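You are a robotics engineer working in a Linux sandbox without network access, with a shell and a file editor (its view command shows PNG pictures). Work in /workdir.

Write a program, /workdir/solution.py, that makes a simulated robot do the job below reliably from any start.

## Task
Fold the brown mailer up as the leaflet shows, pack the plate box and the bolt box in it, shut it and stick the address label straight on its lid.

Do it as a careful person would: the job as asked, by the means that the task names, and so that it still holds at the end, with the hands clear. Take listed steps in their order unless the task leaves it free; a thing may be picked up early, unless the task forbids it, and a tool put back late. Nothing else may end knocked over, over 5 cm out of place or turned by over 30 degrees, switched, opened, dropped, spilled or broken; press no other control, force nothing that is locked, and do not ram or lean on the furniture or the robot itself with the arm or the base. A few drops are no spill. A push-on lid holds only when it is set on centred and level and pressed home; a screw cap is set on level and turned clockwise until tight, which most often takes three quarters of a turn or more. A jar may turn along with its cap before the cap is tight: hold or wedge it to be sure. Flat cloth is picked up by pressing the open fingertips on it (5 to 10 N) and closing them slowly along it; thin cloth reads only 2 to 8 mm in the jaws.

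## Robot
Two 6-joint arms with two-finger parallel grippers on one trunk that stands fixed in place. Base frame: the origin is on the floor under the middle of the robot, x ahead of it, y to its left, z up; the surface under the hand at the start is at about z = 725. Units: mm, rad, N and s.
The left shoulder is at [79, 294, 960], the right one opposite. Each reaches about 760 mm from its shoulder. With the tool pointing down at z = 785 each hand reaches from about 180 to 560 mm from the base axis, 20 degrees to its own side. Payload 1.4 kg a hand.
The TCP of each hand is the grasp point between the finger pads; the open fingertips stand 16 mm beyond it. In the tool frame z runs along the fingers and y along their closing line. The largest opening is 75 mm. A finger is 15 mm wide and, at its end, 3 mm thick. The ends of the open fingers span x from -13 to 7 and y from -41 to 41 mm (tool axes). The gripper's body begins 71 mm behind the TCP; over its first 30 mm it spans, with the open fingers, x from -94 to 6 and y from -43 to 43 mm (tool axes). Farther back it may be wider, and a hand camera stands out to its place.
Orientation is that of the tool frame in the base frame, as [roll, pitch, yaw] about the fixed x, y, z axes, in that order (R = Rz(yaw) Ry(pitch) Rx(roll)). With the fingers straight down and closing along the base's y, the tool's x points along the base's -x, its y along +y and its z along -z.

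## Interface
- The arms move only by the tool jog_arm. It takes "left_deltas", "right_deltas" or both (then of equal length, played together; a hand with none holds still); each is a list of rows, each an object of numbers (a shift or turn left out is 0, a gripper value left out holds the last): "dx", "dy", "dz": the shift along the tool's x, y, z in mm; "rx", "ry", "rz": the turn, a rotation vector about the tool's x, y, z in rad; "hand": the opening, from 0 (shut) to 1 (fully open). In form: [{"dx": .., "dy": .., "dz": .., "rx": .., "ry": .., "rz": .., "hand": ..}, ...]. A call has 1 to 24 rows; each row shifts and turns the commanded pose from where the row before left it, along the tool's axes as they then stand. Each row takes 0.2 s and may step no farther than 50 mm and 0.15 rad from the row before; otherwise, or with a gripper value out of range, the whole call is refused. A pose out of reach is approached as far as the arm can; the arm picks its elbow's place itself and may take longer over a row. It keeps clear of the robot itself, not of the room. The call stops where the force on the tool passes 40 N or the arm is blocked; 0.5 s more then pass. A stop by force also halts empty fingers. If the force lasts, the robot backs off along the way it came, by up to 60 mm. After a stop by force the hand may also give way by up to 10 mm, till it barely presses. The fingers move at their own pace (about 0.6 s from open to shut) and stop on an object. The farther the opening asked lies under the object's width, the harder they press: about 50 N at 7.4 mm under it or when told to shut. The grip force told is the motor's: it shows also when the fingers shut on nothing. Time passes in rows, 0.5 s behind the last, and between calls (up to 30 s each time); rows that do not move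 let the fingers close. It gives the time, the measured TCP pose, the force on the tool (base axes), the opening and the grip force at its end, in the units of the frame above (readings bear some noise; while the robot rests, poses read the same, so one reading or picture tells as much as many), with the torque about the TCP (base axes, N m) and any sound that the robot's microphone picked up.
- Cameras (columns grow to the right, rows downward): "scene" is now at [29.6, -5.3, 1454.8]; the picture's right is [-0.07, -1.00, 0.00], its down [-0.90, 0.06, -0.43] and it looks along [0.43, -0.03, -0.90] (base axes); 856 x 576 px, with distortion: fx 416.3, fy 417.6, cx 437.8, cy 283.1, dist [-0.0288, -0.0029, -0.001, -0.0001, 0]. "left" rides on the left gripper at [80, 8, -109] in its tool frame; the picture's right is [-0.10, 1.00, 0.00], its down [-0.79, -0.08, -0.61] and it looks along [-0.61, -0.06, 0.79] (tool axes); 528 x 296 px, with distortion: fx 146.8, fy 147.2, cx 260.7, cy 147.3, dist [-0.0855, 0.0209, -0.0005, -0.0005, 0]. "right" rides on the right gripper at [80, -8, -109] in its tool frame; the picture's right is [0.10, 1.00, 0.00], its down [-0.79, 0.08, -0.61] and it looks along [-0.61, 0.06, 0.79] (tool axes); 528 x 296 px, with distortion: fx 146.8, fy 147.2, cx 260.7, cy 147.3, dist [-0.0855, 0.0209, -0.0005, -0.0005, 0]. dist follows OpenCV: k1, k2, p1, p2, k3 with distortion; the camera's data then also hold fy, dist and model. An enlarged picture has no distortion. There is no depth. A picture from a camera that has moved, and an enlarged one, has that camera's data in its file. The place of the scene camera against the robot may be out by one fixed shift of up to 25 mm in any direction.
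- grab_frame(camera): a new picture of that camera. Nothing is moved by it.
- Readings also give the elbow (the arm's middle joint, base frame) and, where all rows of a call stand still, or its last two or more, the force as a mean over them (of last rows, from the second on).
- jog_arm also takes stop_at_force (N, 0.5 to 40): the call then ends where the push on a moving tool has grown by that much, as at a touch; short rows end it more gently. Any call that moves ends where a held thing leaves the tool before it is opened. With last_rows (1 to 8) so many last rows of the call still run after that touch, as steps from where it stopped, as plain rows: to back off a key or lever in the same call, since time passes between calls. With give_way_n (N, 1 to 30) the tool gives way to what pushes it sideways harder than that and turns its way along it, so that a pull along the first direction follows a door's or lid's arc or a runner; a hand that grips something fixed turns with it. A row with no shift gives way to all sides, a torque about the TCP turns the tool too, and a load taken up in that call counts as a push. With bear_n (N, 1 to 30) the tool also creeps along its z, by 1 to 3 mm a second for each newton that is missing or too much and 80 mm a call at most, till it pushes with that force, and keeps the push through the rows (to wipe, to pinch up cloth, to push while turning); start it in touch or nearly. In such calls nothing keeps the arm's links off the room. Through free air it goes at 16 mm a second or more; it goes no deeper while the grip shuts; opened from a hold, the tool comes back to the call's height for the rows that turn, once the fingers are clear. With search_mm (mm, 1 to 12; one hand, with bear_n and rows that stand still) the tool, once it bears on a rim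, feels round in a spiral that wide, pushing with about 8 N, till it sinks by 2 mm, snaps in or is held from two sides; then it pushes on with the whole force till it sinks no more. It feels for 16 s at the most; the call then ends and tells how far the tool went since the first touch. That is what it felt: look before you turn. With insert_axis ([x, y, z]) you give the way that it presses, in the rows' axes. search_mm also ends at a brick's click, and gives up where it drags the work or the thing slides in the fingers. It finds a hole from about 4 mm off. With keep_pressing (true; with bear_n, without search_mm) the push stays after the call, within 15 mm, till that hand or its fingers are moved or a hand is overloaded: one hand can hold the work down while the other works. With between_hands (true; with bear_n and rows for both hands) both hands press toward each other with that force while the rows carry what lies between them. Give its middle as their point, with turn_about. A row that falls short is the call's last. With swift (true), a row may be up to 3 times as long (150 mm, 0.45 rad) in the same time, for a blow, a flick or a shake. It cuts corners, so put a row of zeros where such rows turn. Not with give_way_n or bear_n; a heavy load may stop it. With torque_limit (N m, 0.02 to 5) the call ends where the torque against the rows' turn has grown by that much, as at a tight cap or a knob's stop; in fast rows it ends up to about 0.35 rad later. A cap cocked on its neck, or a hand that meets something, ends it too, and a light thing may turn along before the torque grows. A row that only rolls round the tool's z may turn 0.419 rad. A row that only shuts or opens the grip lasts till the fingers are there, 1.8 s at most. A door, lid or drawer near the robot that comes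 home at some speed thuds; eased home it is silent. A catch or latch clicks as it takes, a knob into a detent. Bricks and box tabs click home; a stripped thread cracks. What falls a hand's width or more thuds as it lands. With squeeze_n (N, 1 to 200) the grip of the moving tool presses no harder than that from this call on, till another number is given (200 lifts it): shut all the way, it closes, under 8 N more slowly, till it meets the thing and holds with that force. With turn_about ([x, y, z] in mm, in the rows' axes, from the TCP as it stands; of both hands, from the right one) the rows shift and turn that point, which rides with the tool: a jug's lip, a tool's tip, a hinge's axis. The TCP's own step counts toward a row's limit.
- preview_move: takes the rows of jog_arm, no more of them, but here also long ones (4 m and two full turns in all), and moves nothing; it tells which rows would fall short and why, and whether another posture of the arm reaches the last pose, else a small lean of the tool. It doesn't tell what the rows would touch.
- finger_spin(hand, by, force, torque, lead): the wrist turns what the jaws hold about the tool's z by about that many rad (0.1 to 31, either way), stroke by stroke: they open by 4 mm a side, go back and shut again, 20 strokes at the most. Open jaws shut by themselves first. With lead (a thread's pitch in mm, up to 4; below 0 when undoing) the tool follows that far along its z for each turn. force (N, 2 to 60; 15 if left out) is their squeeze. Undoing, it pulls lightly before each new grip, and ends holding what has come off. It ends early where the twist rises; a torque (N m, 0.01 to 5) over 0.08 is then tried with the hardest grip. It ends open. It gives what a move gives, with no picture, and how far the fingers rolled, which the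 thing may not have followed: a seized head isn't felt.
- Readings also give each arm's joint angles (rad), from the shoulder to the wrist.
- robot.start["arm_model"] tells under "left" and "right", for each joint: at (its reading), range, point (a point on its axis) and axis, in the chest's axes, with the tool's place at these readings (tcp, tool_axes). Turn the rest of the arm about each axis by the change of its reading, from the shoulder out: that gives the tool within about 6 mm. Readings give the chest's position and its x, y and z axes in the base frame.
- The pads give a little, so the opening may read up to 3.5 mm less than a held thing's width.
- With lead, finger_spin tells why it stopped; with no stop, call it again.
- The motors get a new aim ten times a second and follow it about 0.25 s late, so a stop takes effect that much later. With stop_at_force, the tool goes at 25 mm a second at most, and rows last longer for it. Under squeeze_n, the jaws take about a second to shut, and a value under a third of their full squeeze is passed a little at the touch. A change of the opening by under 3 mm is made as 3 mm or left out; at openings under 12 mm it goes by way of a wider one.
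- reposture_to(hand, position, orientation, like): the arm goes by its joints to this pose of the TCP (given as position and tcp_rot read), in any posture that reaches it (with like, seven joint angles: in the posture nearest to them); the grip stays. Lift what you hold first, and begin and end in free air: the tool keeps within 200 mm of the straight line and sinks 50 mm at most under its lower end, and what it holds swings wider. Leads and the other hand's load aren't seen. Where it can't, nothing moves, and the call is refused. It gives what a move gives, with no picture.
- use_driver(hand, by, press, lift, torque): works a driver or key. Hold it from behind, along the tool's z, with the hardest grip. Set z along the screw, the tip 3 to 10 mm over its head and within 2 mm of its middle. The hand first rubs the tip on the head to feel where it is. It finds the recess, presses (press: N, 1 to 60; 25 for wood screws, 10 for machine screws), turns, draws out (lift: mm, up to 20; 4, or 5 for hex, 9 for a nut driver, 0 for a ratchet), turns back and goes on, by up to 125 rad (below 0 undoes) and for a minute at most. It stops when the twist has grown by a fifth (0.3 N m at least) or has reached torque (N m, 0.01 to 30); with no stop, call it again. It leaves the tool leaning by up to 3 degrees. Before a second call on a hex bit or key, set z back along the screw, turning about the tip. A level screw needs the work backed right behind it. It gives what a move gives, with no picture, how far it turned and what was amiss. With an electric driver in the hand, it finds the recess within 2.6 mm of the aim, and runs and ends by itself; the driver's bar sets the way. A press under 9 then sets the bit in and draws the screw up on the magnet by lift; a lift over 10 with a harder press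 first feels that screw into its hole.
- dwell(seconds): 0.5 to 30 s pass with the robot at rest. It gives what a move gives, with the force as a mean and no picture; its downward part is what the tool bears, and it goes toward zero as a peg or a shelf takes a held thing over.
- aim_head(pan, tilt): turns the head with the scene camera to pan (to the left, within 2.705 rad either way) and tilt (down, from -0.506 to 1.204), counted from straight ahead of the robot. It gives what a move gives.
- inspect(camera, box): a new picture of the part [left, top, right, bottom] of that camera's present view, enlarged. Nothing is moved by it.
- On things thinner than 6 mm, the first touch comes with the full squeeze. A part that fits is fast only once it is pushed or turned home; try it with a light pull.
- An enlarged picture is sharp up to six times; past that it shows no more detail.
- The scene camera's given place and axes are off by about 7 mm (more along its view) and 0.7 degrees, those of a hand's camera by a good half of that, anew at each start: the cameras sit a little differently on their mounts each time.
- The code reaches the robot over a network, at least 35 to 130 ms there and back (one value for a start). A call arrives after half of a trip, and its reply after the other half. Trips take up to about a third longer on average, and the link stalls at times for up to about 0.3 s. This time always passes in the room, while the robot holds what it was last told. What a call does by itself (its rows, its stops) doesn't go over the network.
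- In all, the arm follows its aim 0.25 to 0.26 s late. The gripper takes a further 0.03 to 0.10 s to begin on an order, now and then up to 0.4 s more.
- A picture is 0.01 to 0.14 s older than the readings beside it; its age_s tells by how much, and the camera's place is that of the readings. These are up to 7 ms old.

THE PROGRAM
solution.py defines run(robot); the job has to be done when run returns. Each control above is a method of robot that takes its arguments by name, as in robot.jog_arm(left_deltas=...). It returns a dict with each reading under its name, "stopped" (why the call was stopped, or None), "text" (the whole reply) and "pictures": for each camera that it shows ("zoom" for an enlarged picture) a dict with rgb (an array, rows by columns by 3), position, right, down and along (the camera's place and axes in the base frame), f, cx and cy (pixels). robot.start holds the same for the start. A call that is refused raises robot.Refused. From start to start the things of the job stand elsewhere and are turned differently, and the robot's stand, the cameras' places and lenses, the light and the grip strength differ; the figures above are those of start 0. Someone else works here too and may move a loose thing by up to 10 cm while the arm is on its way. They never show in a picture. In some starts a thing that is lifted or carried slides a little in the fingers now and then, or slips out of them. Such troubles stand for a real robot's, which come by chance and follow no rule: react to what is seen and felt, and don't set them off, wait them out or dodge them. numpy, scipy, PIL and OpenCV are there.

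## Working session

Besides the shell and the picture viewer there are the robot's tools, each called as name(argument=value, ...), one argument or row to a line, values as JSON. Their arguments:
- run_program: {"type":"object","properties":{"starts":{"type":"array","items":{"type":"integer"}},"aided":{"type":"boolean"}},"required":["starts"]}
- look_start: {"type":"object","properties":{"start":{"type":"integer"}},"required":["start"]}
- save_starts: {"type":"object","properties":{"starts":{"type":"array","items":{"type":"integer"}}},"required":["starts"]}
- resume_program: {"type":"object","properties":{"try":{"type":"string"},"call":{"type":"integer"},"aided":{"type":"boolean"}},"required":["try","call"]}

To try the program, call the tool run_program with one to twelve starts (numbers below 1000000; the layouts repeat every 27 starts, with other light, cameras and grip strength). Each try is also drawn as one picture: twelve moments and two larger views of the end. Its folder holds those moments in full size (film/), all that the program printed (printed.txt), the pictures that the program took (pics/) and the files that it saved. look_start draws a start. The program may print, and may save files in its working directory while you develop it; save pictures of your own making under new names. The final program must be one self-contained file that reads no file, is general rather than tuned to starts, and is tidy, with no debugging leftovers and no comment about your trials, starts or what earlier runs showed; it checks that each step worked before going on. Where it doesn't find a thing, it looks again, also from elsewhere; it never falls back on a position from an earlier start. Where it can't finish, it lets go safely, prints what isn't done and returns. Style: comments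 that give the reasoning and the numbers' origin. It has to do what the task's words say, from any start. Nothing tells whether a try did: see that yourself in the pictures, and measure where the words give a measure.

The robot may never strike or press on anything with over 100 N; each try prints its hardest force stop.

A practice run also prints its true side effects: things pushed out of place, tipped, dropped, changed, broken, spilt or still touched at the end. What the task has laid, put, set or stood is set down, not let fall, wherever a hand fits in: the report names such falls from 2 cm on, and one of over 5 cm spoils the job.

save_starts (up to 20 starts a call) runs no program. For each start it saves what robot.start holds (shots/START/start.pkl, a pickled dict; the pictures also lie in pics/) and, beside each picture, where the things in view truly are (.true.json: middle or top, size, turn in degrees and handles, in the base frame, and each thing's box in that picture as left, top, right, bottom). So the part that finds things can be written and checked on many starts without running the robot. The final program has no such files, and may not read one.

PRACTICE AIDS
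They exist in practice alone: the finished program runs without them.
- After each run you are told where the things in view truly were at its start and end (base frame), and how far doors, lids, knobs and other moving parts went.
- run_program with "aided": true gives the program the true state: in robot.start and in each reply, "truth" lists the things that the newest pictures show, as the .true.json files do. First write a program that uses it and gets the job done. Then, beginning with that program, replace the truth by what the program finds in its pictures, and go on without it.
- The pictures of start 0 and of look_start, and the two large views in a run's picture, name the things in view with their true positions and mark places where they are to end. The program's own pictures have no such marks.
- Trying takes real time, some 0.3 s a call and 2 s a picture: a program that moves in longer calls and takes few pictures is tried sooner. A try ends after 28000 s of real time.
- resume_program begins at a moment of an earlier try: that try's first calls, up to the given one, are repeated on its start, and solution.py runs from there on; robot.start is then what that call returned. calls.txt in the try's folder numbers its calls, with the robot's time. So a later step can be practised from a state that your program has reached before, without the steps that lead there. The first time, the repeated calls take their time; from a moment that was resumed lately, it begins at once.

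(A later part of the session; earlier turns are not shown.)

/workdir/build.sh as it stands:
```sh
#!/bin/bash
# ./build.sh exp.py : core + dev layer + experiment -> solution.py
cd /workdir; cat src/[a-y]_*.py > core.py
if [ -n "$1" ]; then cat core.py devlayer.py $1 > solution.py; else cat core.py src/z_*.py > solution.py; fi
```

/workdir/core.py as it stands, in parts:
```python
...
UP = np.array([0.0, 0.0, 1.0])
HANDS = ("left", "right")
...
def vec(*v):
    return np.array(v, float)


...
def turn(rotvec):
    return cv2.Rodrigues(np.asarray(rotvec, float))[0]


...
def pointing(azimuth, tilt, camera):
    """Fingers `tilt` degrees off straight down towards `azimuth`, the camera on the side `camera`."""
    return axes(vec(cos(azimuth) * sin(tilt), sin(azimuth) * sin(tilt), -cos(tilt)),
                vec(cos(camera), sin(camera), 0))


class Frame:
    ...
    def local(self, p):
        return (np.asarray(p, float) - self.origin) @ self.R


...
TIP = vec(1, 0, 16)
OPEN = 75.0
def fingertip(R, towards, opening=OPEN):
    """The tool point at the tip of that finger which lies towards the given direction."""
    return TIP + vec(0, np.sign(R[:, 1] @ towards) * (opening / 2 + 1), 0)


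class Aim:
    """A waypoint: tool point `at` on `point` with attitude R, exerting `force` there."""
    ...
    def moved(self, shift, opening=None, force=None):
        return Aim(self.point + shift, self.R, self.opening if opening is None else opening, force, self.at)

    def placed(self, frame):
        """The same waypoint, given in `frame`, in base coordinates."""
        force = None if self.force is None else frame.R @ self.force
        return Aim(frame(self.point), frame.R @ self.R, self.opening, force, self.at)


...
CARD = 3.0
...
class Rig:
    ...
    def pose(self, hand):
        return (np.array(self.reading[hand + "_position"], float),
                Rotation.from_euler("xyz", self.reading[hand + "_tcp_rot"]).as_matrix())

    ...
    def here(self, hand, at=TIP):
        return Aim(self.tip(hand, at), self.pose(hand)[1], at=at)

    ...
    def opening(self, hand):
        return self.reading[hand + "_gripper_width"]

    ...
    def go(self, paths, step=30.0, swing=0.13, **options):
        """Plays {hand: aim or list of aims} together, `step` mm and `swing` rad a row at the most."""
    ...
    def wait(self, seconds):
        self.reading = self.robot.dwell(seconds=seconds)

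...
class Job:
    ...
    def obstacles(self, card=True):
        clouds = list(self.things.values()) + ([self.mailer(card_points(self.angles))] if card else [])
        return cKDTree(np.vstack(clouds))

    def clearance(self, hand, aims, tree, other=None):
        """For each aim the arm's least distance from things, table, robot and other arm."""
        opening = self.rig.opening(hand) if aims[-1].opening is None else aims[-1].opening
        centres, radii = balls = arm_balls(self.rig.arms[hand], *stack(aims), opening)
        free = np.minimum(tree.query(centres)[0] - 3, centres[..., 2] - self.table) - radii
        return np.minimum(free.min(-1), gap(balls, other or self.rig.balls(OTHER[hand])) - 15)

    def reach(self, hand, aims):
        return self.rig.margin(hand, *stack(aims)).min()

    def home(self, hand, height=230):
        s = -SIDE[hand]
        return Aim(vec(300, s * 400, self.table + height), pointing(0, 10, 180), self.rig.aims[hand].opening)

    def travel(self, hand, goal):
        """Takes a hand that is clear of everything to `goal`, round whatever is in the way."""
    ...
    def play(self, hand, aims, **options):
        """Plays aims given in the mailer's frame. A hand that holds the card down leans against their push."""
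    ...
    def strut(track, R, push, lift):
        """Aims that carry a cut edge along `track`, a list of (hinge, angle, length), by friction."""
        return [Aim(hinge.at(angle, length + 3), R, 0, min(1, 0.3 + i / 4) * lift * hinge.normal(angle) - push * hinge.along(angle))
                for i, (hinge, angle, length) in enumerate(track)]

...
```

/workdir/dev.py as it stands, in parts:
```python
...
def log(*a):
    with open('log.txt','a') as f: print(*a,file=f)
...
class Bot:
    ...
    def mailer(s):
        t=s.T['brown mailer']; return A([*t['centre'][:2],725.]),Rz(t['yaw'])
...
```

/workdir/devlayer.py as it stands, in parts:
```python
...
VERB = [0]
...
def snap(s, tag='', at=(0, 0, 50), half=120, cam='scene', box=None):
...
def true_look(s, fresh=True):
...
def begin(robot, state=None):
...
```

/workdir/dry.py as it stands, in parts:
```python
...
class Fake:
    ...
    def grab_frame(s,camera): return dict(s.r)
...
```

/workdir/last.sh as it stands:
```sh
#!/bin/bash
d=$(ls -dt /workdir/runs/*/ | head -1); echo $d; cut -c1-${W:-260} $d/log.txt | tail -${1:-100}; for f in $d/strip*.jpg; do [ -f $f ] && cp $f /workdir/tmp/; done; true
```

View /workdir/tmp/strip0.jpg

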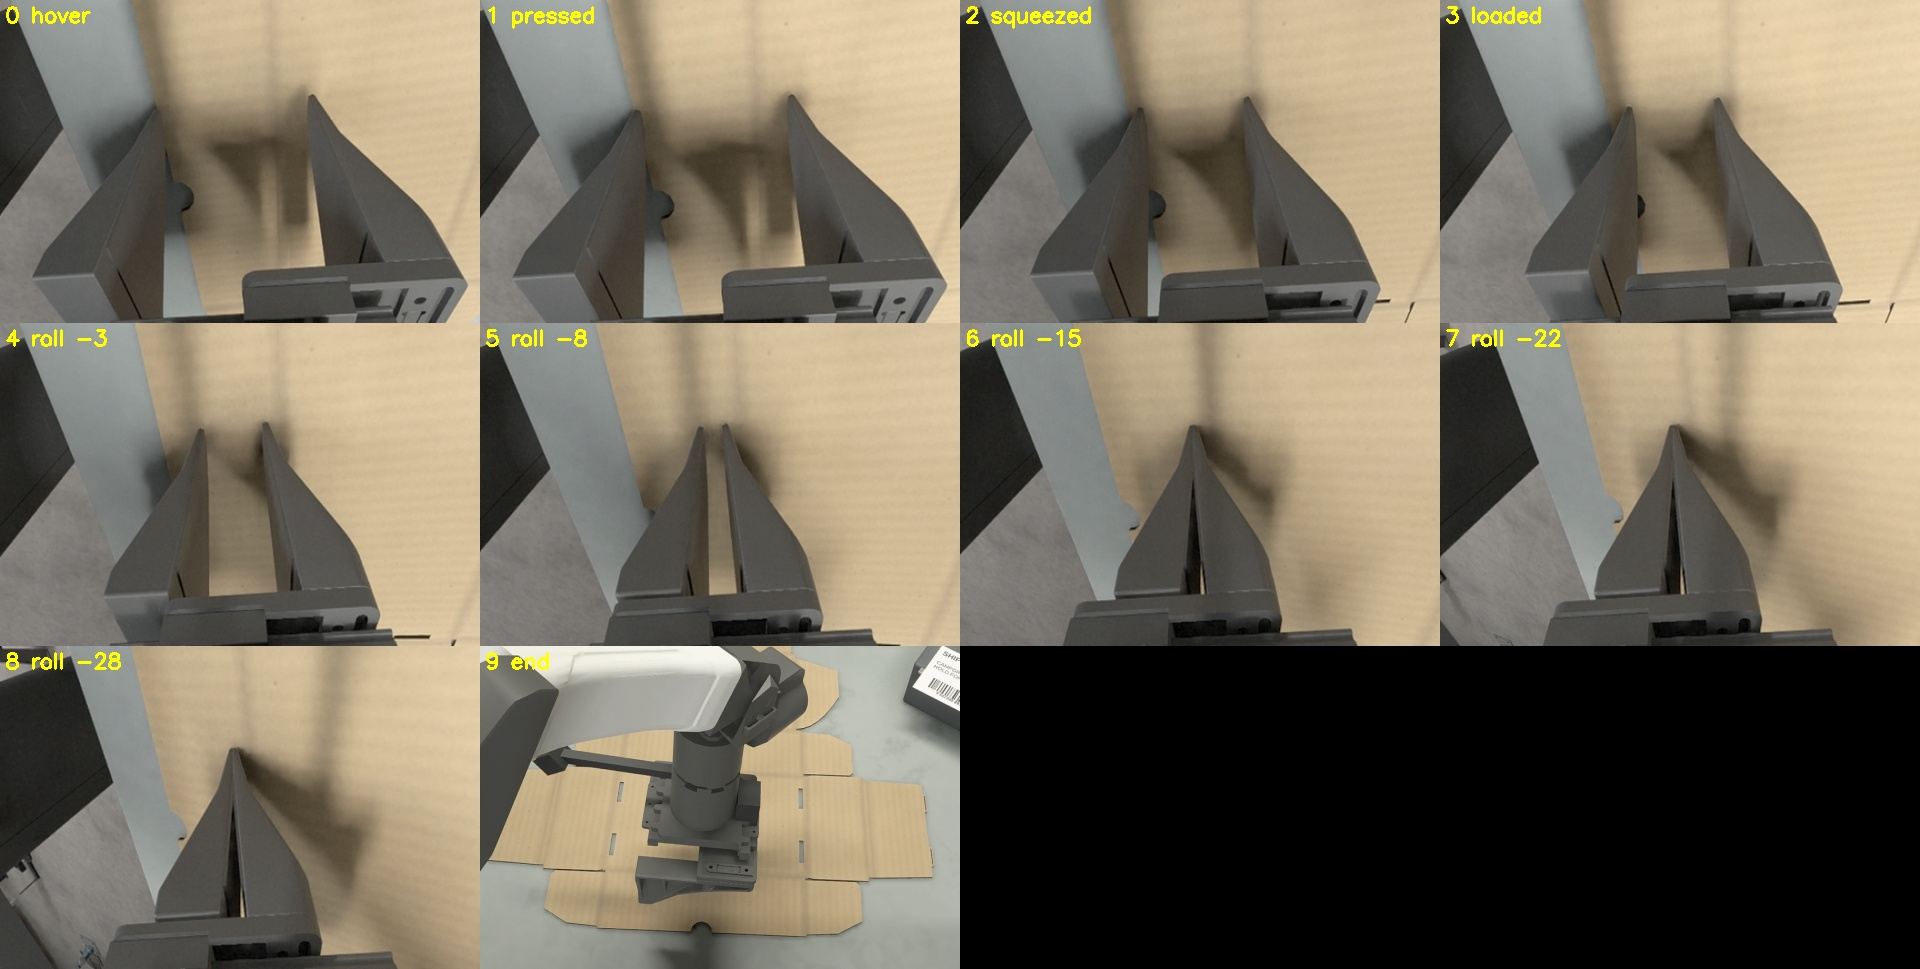

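```bash
cd /workdir && cat > exp.py <<'E'
def tr(job, tag, hand='left', cam=True):
    r = job.rig.reading
    if cam: job.snap(tag, cam=hand, box=[170, 90, 360, 218])
    else: job.snap(tag)
    log('    w', r[hand + '_gripper_width'], 'grip', r[hand + '_gripper_force'], 'T', r[hand + '_wrist_torque'], 'tilt', round(float(np.degrees(np.arcsin((job.mailer.R.T @ job.rig.pose(hand)[1][:, 2])[1]))), 1))
def run(robot):
    job = begin(robot, '/workdir/runs/042_start10/slid.pkl'); rig = job.rig; VERB[0] = 1; h = 'left'
    R = lambda t: pointing(90, t, 180)
    inner = lambda w: fingertip(R(0), vec(0, 1, 0), w)
    p = vec(-40, -53, CARD)
    a = Aim(p, R(2.3), OPEN, at=inner(75))
    job.travel(h, a.moved(25 * UP).placed(job.mailer))
    mid = Aim(a.tcp + a.R @ TIP, a.R, OPEN)
    job.play(h, [mid.moved(8 * UP), mid, mid.moved(0, force=-10 * UP)], step=8); tr(job, 'pressed')
    for k in range(3):
        rig.go({h: rig.here(h, inner(48)).moved(0, force=-30 * UP)}, step=8); tr(job, 'balance')
    s = rig.aims[h]
    rig.go({h: [s.moved(0, 0, s.force)] * 3}, squeeze_n=15); tr(job, 'squeezed')
    w = rig.opening(h)
    b = rig.here(h, inner(w))
    for t in (0, 4, 8, 15, 22, 28):
        rig.go({h: Aim(b.point, turn(job.mailer.R @ vec(-np.radians(t), 0, 0)) @ b.R, 0, -30 * UP, inner(w + 10))}, swing=0.06); tr(job, f'roll {t}')
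    rig.go({h: [rig.aims[h].moved(0, OPEN), Aim(b.point + 80 * UP, b.R, OPEN, None, b.at)]}, squeeze_n=200); tr(job, 'end', cam=False)
E
./build.sh exp.py && python3 dry.py 10 WARN
```

```text
dry ok 13 calls 20 s; cpu 0.1
```

resume_program(
  try="042_start10",
  call=9,
  aided=true,
)

```text
start 10: the program ran to its end; ended at 44 s after 26 calls; force stops 0; side effects: none; picture: runs/044_start10/film.png
truly, at the start (base frame, mm): brown mailer middle [394.0, 21.0, 726.0], turned -90.0 degrees; plate box middle [336.0, 366.0, 735.0], turned -179.0 degrees; brown mailer inside top [398.0, 21.0, 728.0], turned -90.0 degrees; bolt box middle [536.0, 351.0, 734.0], turned 176.0 degrees; address label middle [570.0, -256.0, 800.0], turned -124.0 degrees; brown mailer left inner wall middle [394.0, 230.0, 726.0], turned to 0.0 degrees (shut 90.0, open 0.0); brown mailer left wall top middle [394.0, 196.0, 726.0], turned to 0.0 degrees (shut 90.0, open 0.0); brown mailer left outer wall middle [394.0, 161.0, 726.0], turned to 0.0 degrees (shut 90.0, open 0.0); brown mailer right front ear middle [302.0, -111.0, 726.0], turned to -0.0 degrees (shut 90.0, open 0.0); brown mailer front wall middle [301.0, 21.0, 726.0], turned to 0.0 degrees (shut 90.0, open 0.0); brown mailer left front ear middle [302.0, 153.0, 726.0], turned to -0.0 degrees (shut 90.0, open 0.0); brown mailer left back ear middle [486.0, 153.0, 726.0], turned to 0.0 degrees (shut 90.0, open 0.0); brown mailer right outer wall middle [394.0, -119.0, 726.0], turned to 0.0 degrees (shut 90.0, open 0.0); brown mailer right wall top middle [393.0, -154.0, 726.0], turned to 0.0 degrees (shut 90.0, open 0.0); brown mailer right inner wall middle [393.0, -188.0, 726.0], turned to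 0.0 degrees (shut 90.0, open 0.0); brown mailer right back ear middle [485.0, -112.0, 726.0], turned to 0.0 degrees (shut 90.0, open 0.0)
truly, at the end (base frame, mm): brown mailer middle [419.0, 25.0, 727.0], turned -90.0 degrees; plate box middle [336.0, 366.0, 735.0], turned -179.0 degrees; brown mailer inside top [423.0, 25.0, 728.0], turned -90.0 degrees; bolt box middle [536.0, 351.0, 734.0], turned 176.0 degrees; address label middle [570.0, -256.0, 800.0], turned -124.0 degrees; brown mailer front wall middle [327.0, 26.0, 727.0], turned to 0.0 degrees (shut 90.0, open 0.0); brown mailer left front ear middle [328.0, 158.0, 727.0], turned to 0.1 degrees (shut 90.0, open 0.0); brown mailer left outer wall middle [420.0, 165.0, 727.0], turned to 0.0 degrees (shut 90.0, open 0.0); brown mailer left wall top middle [420.0, 200.0, 727.0], turned to -0.0 degrees (shut 90.0, open 0.0); brown mailer left inner wall middle [420.0, 234.0, 727.0], turned to -0.0 degrees (shut 90.0, open 0.0); brown mailer right front ear middle [327.0, -107.0, 727.0], turned to 0.0 degrees (shut 90.0, open 0.0); brown mailer back wall middle [513.0, 25.0, 727.0], turned to -0.0 degrees (shut 90.0, open 0.0); brown mailer left back ear middle [512.0, 157.0, 727.0], turned to 0.0 degrees (shut 90.0, open 0.0); brown mailer right outer wall middle [419.0, -115.0, 727.0], turned to 0.0 degrees (shut 90.0, open 0.0); brown mailer right wall top middle [419.0, -150.0, 727.0], turned to -0.0 degrees (shut 90.0, open 0.0); brown mailer right back ear middle [511.0, -108.0, 727.0], turned to 0.0 degrees (shut 90.0, open 0.0)
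truly, parts that move: brown mailer left inner wall turns from 90 (shut) to 0 (open) degrees: 0 at the start, 0 to 0 on the way, -0 at the end; brown mailer left wall top turns from 90 (shut) to 0 (open) degrees: 0 at the start, 0 to 0 on the way, -0 at the end; brown mailer left outer wall turns from 90 (shut) to 0 (open) degrees: 0 at the start, 0 to 0 on the way, 0 at the end; brown mailer right front ear turns from 90 (shut) to 0 (open) degrees: -0 at the start, -0 to -0 on the way, 0 at the end; brown mailer front wall turns from 90 (shut) to 0 (open) degrees: 0 at the start, -0.1 to 0 on the way, 0 at the end; brown mailer left front ear turns from 90 (shut) to 0 (open) degrees: -0 at the start, -0 to 0.1 on the way, 0.1 at the end; brown mailer left back ear turns from 90 (shut) to 0 (open) degrees: 0 at the start, 0 to 0 on the way, 0 at the end; brown mailer right outer wall turns from 90 (shut) to 0 (open) degrees: 0 at the start, 0 to 0 on the way, 0 at the end
```

```bash
cd /workdir && ./last.sh | grep -vE "travel|slide|let_go" | sed 's/| \[.*//'
```

```text
/workdir/runs/044_start10/
24s run:733 l e[ 3. -1.  2.] F[-0.  0. 10.] w75
SNAP 0 24s pressed: 
    w 74.8 grip 0.1 T [0.01, 0.4, 0.02] tilt 2.1
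26s run:735 l e[ 1. -6. -7.] F[ 1.  5. 26.] w74
SNAP 1 26s balance: 
    w 74.5 grip 0.1 T [-0.03, 0.42, 0.05] tilt -0.5
27s run:735 l e[-0.  0. -1.] F[ 1.  3. 30.] w74
SNAP 2 27s balance: 
    w 74.5 grip 0.0 T [0.05, 0.03, 0.11] tilt -0.6
28s run:735 l e[0. 0. 0.] F[ 2.  3. 27.] w74
SNAP 3 28s balance: 
    w 74.5 grip 0.0 T [-0.06, 0.03, 0.05] tilt -0.5
34s run:737 l e[0. 0. 0.] F[ 1.  2. 29.] w73
SNAP 4 34s squeezed: 
    w 73.0 grip 9.3 T [-0.01, -0.13, 0.06] tilt -0.6
36s run:741 l e[1. 2. 0.] F[ 0.  6. 28.] w68
SNAP 5 36s roll 0: 
    w 68.2 grip 8.9 T [-0.04, -0.1, 0.06] tilt -0.8
37s run:741 l e[-1.  6. -2.] F[ 1. -0. 28.] w60
SNAP 6 37s roll 4: 
    w 60.1 grip 1.1 T [0.03, -0.98, 0.05] tilt -2.8
38s run:741 l e[-0. 13. -2.] F[ 1.  2. 28.] w46
SNAP 7 38s roll 8: 
    w 45.6 grip 0.1 T [0.04, -0.71, -0.03] tilt -5.6
40s run:741 l e[ 3. 26. -6.] F[ 1.  5. 26.] w13
SNAP 8 40s roll 15: 
    w 12.6 grip 0.0 T [0.0, -0.22, -0.07] tilt -10.3
41s run:741 l e[  5.  32. -11.] F[-1.  3. 25.] w0
SNAP 9 41s roll 22: 
    w 0.0 grip 42.9 T [0.05, -0.03, 0.03] tilt -15.8
42s run:741 l e[  5.  32. -16.] F[-1.  4. 23.] w0
SNAP 10 42s roll 28: 
    w 0.0 grip 43.2 T [0.0, 0.03, 0.07] tilt -21.6
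44s run:742 l e[-0. -1. -2.] F[ 0. -1. -1.] w75
SNAP 11 44s end: 
    w 75.0 grip 0.1 T [0.0, 0.0, -0.05] tilt -1.2
```

View /workdir/tmp/strip0.jpg

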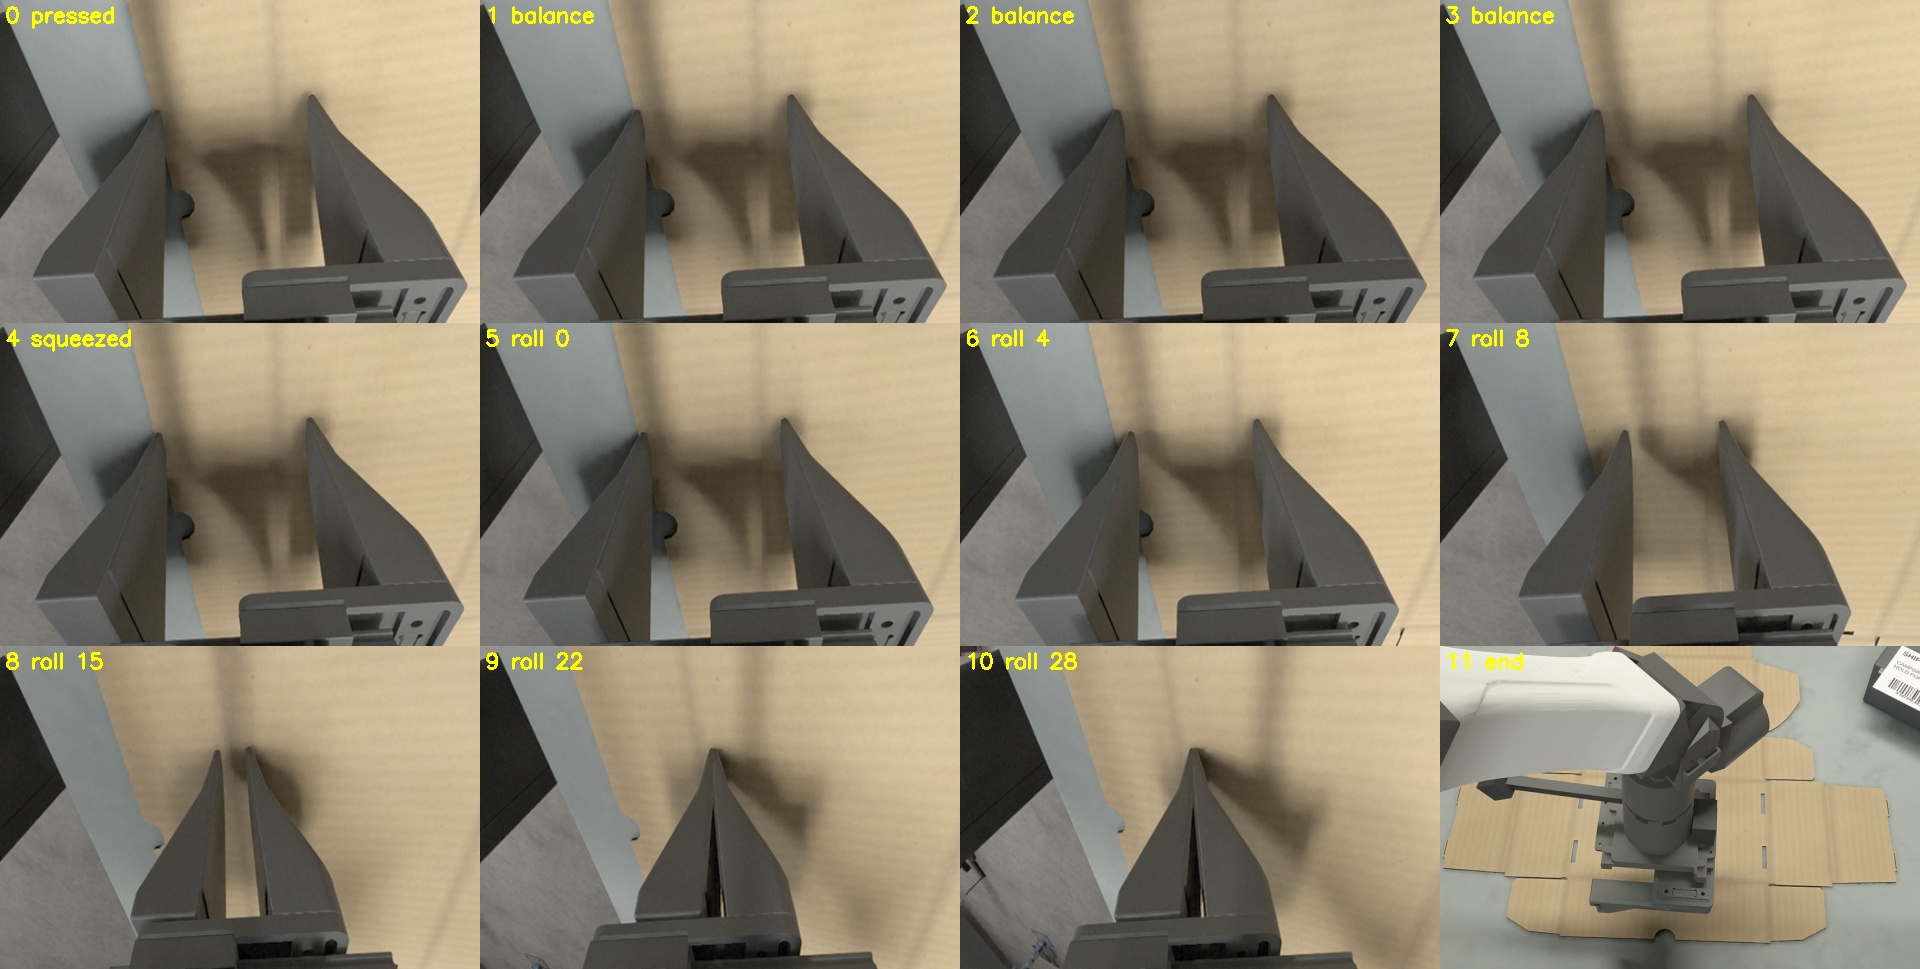

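```bash
cd /workdir
cat > exp.py <<'E'
def run(robot):
    job = begin(robot); true_look(job); rig = job.rig; robot = job.robot
    rng = np.random.default_rng(1); data = []
    for h in HANDS: job.travel(h, job.home(h))
    if not Job.dry: data.append(('scene', robot.grab_frame(camera='scene')))
    for h in HANDS:
        k = 0
        while k < 24:
            R = pointing(rng.uniform(-180, 180), rng.choice([0, 0, 15, 30, 45, 55]), rng.uniform(-180, 180))
            a = Aim(job.mailer(rng.uniform(-190, 190), rng.uniform(-130, 180), rng.uniform(30, 110)), R, [75, 0, 40][k % 3])
            eye = a.tcp + R @ vec(80, 0, -109); look = R @ vec(-.61, 0, .79)
            if look[2] > -0.5 or np.linalg.norm(job.mailer.local(eye + look * (725 - eye[2]) / look[2])[:2] - (0, 30)) > 170: continue
            if job.reach(h, [a]) < 0.12 or job.clearance(h, [a], job.obstacles())[0] < 20: continue
            job.travel(h, a); k += 1
            if k % 4 == 0:
                for d in (vec(0, 25, 0), vec(0, -25, 0)):
                    if job.reach(h, [a.moved(d)]) < 0.03: continue
                    rig.go({h: [a.moved(d), a]}); rig.wait(0.5)
                    data.append((h, robot.grab_frame(camera=h)))
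            else:
                rig.wait(0.5); data.append((h, robot.grab_frame(camera=h)))
        job.travel(h, job.home(h))
    pickle.dump(dict(data=data, start=robot.start, mailer=(job.mailer.origin, job.mailer.yaw)), open('calib.pkl', 'wb'))
E
./build.sh exp.py && for s in 10 19 25; do python3 dry.py $s 'WARN.*(margin -|gap -)'; done
```

```text
dry ok 85 calls 255 s; cpu 1.0
dry ok 82 calls 239 s; cpu 0.9
dry ok 84 calls 251 s; cpu 1.0
```

run_program(
  starts=[10,19,25],
  aided=true,
)

```text
start 10: the program ran to its end; ended at 306 s after 207 calls; force stops 0; side effects: none; picture: runs/045_start10/film.png
truly, at the start (base frame, mm): brown mailer middle [394.0, 21.0, 726.0], turned -90.0 degrees; plate box middle [336.0, 366.0, 735.0], turned -179.0 degrees; brown mailer inside top [398.0, 21.0, 728.0], turned -90.0 degrees; bolt box middle [536.0, 351.0, 734.0], turned 176.0 degrees; address label middle [570.0, -256.0, 800.0], turned -124.0 degrees; brown mailer left inner wall middle [394.0, 230.0, 726.0], turned to 0.0 degrees (shut 90.0, open 0.0); brown mailer left wall top middle [394.0, 196.0, 726.0], turned to 0.0 degrees (shut 90.0, open 0.0); brown mailer left outer wall middle [394.0, 161.0, 726.0], turned to 0.0 degrees (shut 90.0, open 0.0); brown mailer right front ear middle [302.0, -111.0, 726.0], turned to -0.0 degrees (shut 90.0, open 0.0); brown mailer front wall middle [301.0, 21.0, 726.0], turned to 0.0 degrees (shut 90.0, open 0.0); brown mailer left front ear middle [302.0, 153.0, 726.0], turned to -0.0 degrees (shut 90.0, open 0.0); brown mailer left back ear middle [486.0, 153.0, 726.0], turned to 0.0 degrees (shut 90.0, open 0.0); brown mailer right outer wall middle [394.0, -119.0, 726.0], turned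 to 0.0 degrees (shut 90.0, open 0.0); brown mailer right wall top middle [393.0, -154.0, 726.0], turned to 0.0 degrees (shut 90.0, open 0.0); brown mailer right inner wall middle [393.0, -188.0, 726.0], turned to 0.0 degrees (shut 90.0, open 0.0); brown mailer right back ear middle [485.0, -112.0, 726.0], turned to 0.0 degrees (shut 90.0, open 0.0)
truly, at the end (base frame, mm): brown mailer middle [394.0, 21.0, 726.0], turned -90.0 degrees; plate box middle [336.0, 366.0, 735.0], turned -179.0 degrees; brown mailer inside top [398.0, 21.0, 728.0], turned -90.0 degrees; bolt box middle [536.0, 351.0, 734.0], turned 176.0 degrees; address label middle [570.0, -256.0, 800.0], turned -124.0 degrees; brown mailer left inner wall middle [394.0, 230.0, 726.0], turned to 0.0 degrees (shut 90.0, open 0.0); brown mailer left wall top middle [394.0, 196.0, 726.0], turned to 0.0 degrees (shut 90.0, open 0.0); brown mailer right inner wall middle [393.0, -188.0, 726.0], turned to 0.0 degrees (shut 90.0, open 0.0); brown mailer left front ear middle [302.0, 153.0, 726.0], turned to -0.0 degrees (shut 90.0, open 0.0); brown mailer left outer wall middle [394.0, 161.0, 726.0], turned to 0.0 degrees (shut 90.0, open 0.0); brown mailer right wall top middle [393.0, -154.0, 726.0], turned to 0.0 degrees (shut 90.0, open 0.0); brown mailer right front ear middle [302.0, -111.0, 726.0], turned to -0.0 degrees (shut 90.0, open 0.0); brown mailer right outer wall middle [394.0, -119.0, 726.0], turned to 0.0 degrees (shut 90.0, open 0.0); label feeder middle [608.0, -281.0, 762.0], turned -124.0 degrees; brown mailer left back ear middle [486.0, 153.0, 726.0], turned to 0.0 degrees (shut 90.0, open 0.0); brown mailer right back ear middle [485.0, -112.0, 726.0], turned to 0.0 degrees (shut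 90.0, open 0.0)
truly, parts that move: brown mailer left inner wall turns from 90 (shut) to 0 (open) degrees: 0 at the start, 0 to 0 on the way, 0 at the end; brown mailer left wall top turns from 90 (shut) to 0 (open) degrees: 0 at the start, 0 to 0 on the way, 0 at the end; brown mailer left outer wall turns from 90 (shut) to 0 (open) degrees: 0 at the start, 0 to 0 on the way, 0 at the end; brown mailer right front ear turns from 90 (shut) to 0 (open) degrees: -0 at the start, -0 to -0 on the way, -0 at the end; brown mailer front wall turns from 90 (shut) to 0 (open) degrees: 0 at the start, 0 to 0 on the way, 0 at the end; brown mailer left front ear turns from 90 (shut) to 0 (open) degrees: -0 at the start, -0 to -0 on the way, -0 at the end; brown mailer left back ear turns from 90 (shut) to 0 (open) degrees: 0 at the start, 0 to 0 on the way, 0 at the end; brown mailer right outer wall turns from 90 (shut) to 0 (open) degrees: 0 at the start, 0 to 0 on the way, 0 at the end

start 19: the program ran to its end; ended at 283 s after 204 calls; force stops 0; side effects: none; picture: runs/045_start19/film.png
truly, at the start (base frame, mm): brown mailer middle [404.0, -72.0, 726.0], turned -84.0 degrees; plate box middle [614.0, 245.0, 735.0], turned 79.0 degrees; brown mailer inside top [408.0, -72.0, 728.0], turned -84.0 degrees; bolt box middle [399.0, 259.0, 734.0], turned 28.0 degrees; address label middle [604.0, -408.0, 800.0], turned -93.0 degrees; brown mailer left inner wall middle [383.0, 136.0, 726.0], turned to 0.0 degrees (shut 90.0, open 0.0); brown mailer left wall top middle [386.0, 102.0, 726.0], turned to 0.0 degrees (shut 90.0, open 0.0); brown mailer left outer wall middle [390.0, 67.0, 726.0], turned to 0.0 degrees (shut 90.0, open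 0.0); brown mailer left front ear middle [299.0, 50.0, 726.0], turned to -0.0 degrees (shut 90.0, open 0.0); brown mailer left back ear middle [482.0, 69.0, 726.0], turned to 0.0 degrees (shut 90.0, open 0.0); brown mailer front wall middle [312.0, -82.0, 726.0], turned to 0.0 degrees (shut 90.0, open 0.0); brown mailer right front ear middle [327.0, -213.0, 726.0], turned to -0.0 degrees (shut 90.0, open 0.0); brown mailer right outer wall middle [419.0, -211.0, 726.0], turned to 0.0 degrees (shut 90.0, open 0.0); brown mailer left lid wing middle [576.0, 67.0, 726.0], turned to 0.0 degrees (shut 90.0, open 0.0); brown mailer right wall top middle [422.0, -246.0, 726.0], turned to 0.0 degrees (shut 90.0, open 0.0); brown mailer back wall middle [497.0, -63.0, 726.0], turned to -0.0 degrees (shut 90.0, open 0.0)
truly, at the end (base frame, mm): brown mailer middle [404.0, -72.0, 726.0], turned -84.0 degrees; plate box middle [614.0, 245.0, 735.0], turned 79.0 degrees; brown mailer inside top [408.0, -72.0, 728.0], turned -84.0 degrees; bolt box middle [399.0, 259.0, 734.0], turned 28.0 degrees; address label middle [604.0, -408.0, 800.0], turned -93.0 degrees; brown mailer right inner wall middle [426.0, -280.0, 726.0], turned to 0.0 degrees (shut 90.0, open 0.0); brown mailer right front ear middle [327.0, -213.0, 726.0], turned to -0.0 degrees (shut 90.0, open 0.0); brown mailer right wall top middle [422.0, -246.0, 726.0], turned to 0.0 degrees (shut 90.0, open 0.0); brown mailer right outer wall middle [419.0, -211.0, 726.0], turned to 0.0 degrees (shut 90.0, open 0.0); brown mailer left inner wall middle [383.0, 136.0, 726.0], turned to 0.0 degrees (shut 90.0, open 0.0); brown mailer right back ear middle [509.0, -194.0, 726.0], turned to 0.0 degrees (shut 90.0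, open 0.0); brown mailer left wall top middle [386.0, 102.0, 726.0], turned to 0.0 degrees (shut 90.0, open 0.0); brown mailer front wall middle [312.0, -82.0, 726.0], turned to 0.0 degrees (shut 90.0, open 0.0); label feeder middle [649.0, -410.0, 762.0], turned -93.0 degrees; brown mailer left outer wall middle [390.0, 67.0, 726.0], turned to 0.0 degrees (shut 90.0, open 0.0); brown mailer left front ear middle [299.0, 50.0, 726.0], turned to -0.0 degrees (shut 90.0, open 0.0)
truly, parts that move: brown mailer left inner wall turns from 90 (shut) to 0 (open) degrees: 0 at the start, 0 to 0 on the way, 0 at the end; brown mailer left wall top turns from 90 (shut) to 0 (open) degrees: 0 at the start, 0 to 0 on the way, 0 at the end; brown mailer left outer wall turns from 90 (shut) to 0 (open) degrees: 0 at the start, 0 to 0 on the way, 0 at the end; brown mailer left front ear turns from 90 (shut) to 0 (open) degrees: -0 at the start, -0 to -0 on the way, -0 at the end; brown mailer left back ear turns from 90 (shut) to 0 (open) degrees: 0 at the start, 0 to 0 on the way, 0 at the end; brown mailer front wall turns from 90 (shut) to 0 (open) degrees: 0 at the start, 0 to 0 on the way, 0 at the end; brown mailer right front ear turns from 90 (shut) to 0 (open) degrees: -0 at the start, -0 to -0 on the way, -0 at the end; brown mailer right outer wall turns from 90 (shut) to 0 (open) degrees: 0 at the start, 0 to 0 on the way, 0 at the end

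start 25: the program ran to its end; ended at 294 s after 202 calls; force stops 0; side effects: none; picture: runs/045_start25/film.png
truly, at the start (base frame, mm): brown mailer middle [445.0, 136.0, 726.0], turned -92.0 degrees; plate box middle [441.0, 571.0, 735.0], turned -131.0 degrees; brown mailer inside top [449.0, 136.0, 728.0], turned -92.0 degrees; bolt box middle [590.0, 327.0, 734.0], turned -3.0 degrees; address label middle [565.0, -279.0, 800.0], turned -70.0 degrees; brown mailer left front ear middle [358.0, 272.0, 726.0], turned to -0.0 degrees (shut 90.0, open 0.0); brown mailer right front ear middle [348.0, 7.0, 726.0], turned to -0.0 degrees (shut 90.0, open 0.0); brown mailer front wall middle [352.0, 139.0, 726.0], turned to 0.0 degrees (shut 90.0, open 0.0); brown mailer left outer wall middle [450.0, 276.0, 726.0], turned to 0.0 degrees (shut 90.0, open 0.0); brown mailer left wall top middle [451.0, 311.0, 726.0], turned to 0.0 degrees (shut 90.0, open 0.0); brown mailer right outer wall middle [439.0, -4.0, 726.0], turned to 0.0 degrees (shut 90.0, open 0.0); brown mailer right wall top middle [438.0, -39.0, 726.0], turned to 0.0 degrees (shut 90.0, open 0.0); brown mailer left inner wall middle [452.0, 345.0, 726.0], turned to 0.0 degrees (shut 90.0, open 0.0); brown mailer right inner wall middle [437.0, -73.0, 726.0], turned to 0.0 degrees (shut 90.0, open 0.0); brown mailer left back ear middle [541.0, 265.0, 726.0], turned to 0.0 degrees (shut 90.0, open 0.0); brown mailer right back ear middle [531.0, 0.0, 726.0], turned to 0.0 degrees (shut 90.0, open 0.0)
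truly, at the end (base frame, mm): brown mailer middle [445.0, 136.0, 726.0], turned -92.0 degrees; plate box middle [441.0, 571.0, 735.0], turned -131.0 degrees; brown mailer inside top [449.0, 136.0, 728.0], turned -92.0 degrees; bolt box middle [590.0, 327.0, 734.0], turned -3.0 degrees; address label middle [565.0, -279.0, 800.0], turned -70.0 degrees; brown mailer left front ear middle [358.0, 272.0, 726.0], turned to -0.0 degrees (shut 90.0, open 0.0); brown mailer left inner wall middle [452.0, 345.0, 726.0], turned to 0.0 degrees (shut 90.0, open 0.0); brown mailer left wall top middle [451.0, 311.0, 726.0], turned to 0.0 degrees (shut 90.0, open 0.0); brown mailer left outer wall middle [450.0, 276.0, 726.0], turned to 0.0 degrees (shut 90.0, open 0.0); brown mailer front wall middle [352.0, 139.0, 726.0], turned to 0.0 degrees (shut 90.0, open 0.0); brown mailer left back ear middle [541.0, 265.0, 726.0], turned to 0.0 degrees (shut 90.0, open 0.0); label feeder middle [607.0, -263.0, 762.0], turned -70.0 degrees; brown mailer back wall middle [538.0, 133.0, 726.0], turned to -0.0 degrees (shut 90.0, open 0.0); brown mailer right inner wall middle [437.0, -73.0, 726.0], turned to 0.0 degrees (shut 90.0, open 0.0); brown mailer left lid wing middle [634.0, 250.0, 726.0], turned to 0.0 degrees (shut 90.0, open 0.0)
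truly, parts that move: brown mailer left front ear turns from 90 (shut) to 0 (open) degrees: -0 at the start, -0 to -0 on the way, -0 at the end; brown mailer right front ear turns from 90 (shut) to 0 (open) degrees: -0 at the start, -0 to -0 on the way, -0 at the end; brown mailer front wall turns from 90 (shut) to 0 (open) degrees: 0 at the start, 0 to 0 on the way, 0 at the end; brown mailer left outer wall turns from 90 (shut) to 0 (open) degrees: 0 at the start, 0 to 0 on the way, 0 at the end; brown mailer left wall top turns from 90 (shut) to 0 (open) degrees: 0 at the start, 0 to 0 on the way, 0 at the end; brown mailer right outer wall turns from 90 (shut) to 0 (open) degrees: 0 at the start, 0 to 0 on the way, 0 at the end; brown mailer right wall top turns from 90 (shut) to 0 (open) degrees: 0 at the start, 0 to 0 on the way, 0 at the end; brown mailer left inner wall turns from 90 (shut) to 0 (open) degrees: 0 at the start, 0 to 0 on the way, 0 at the end
```

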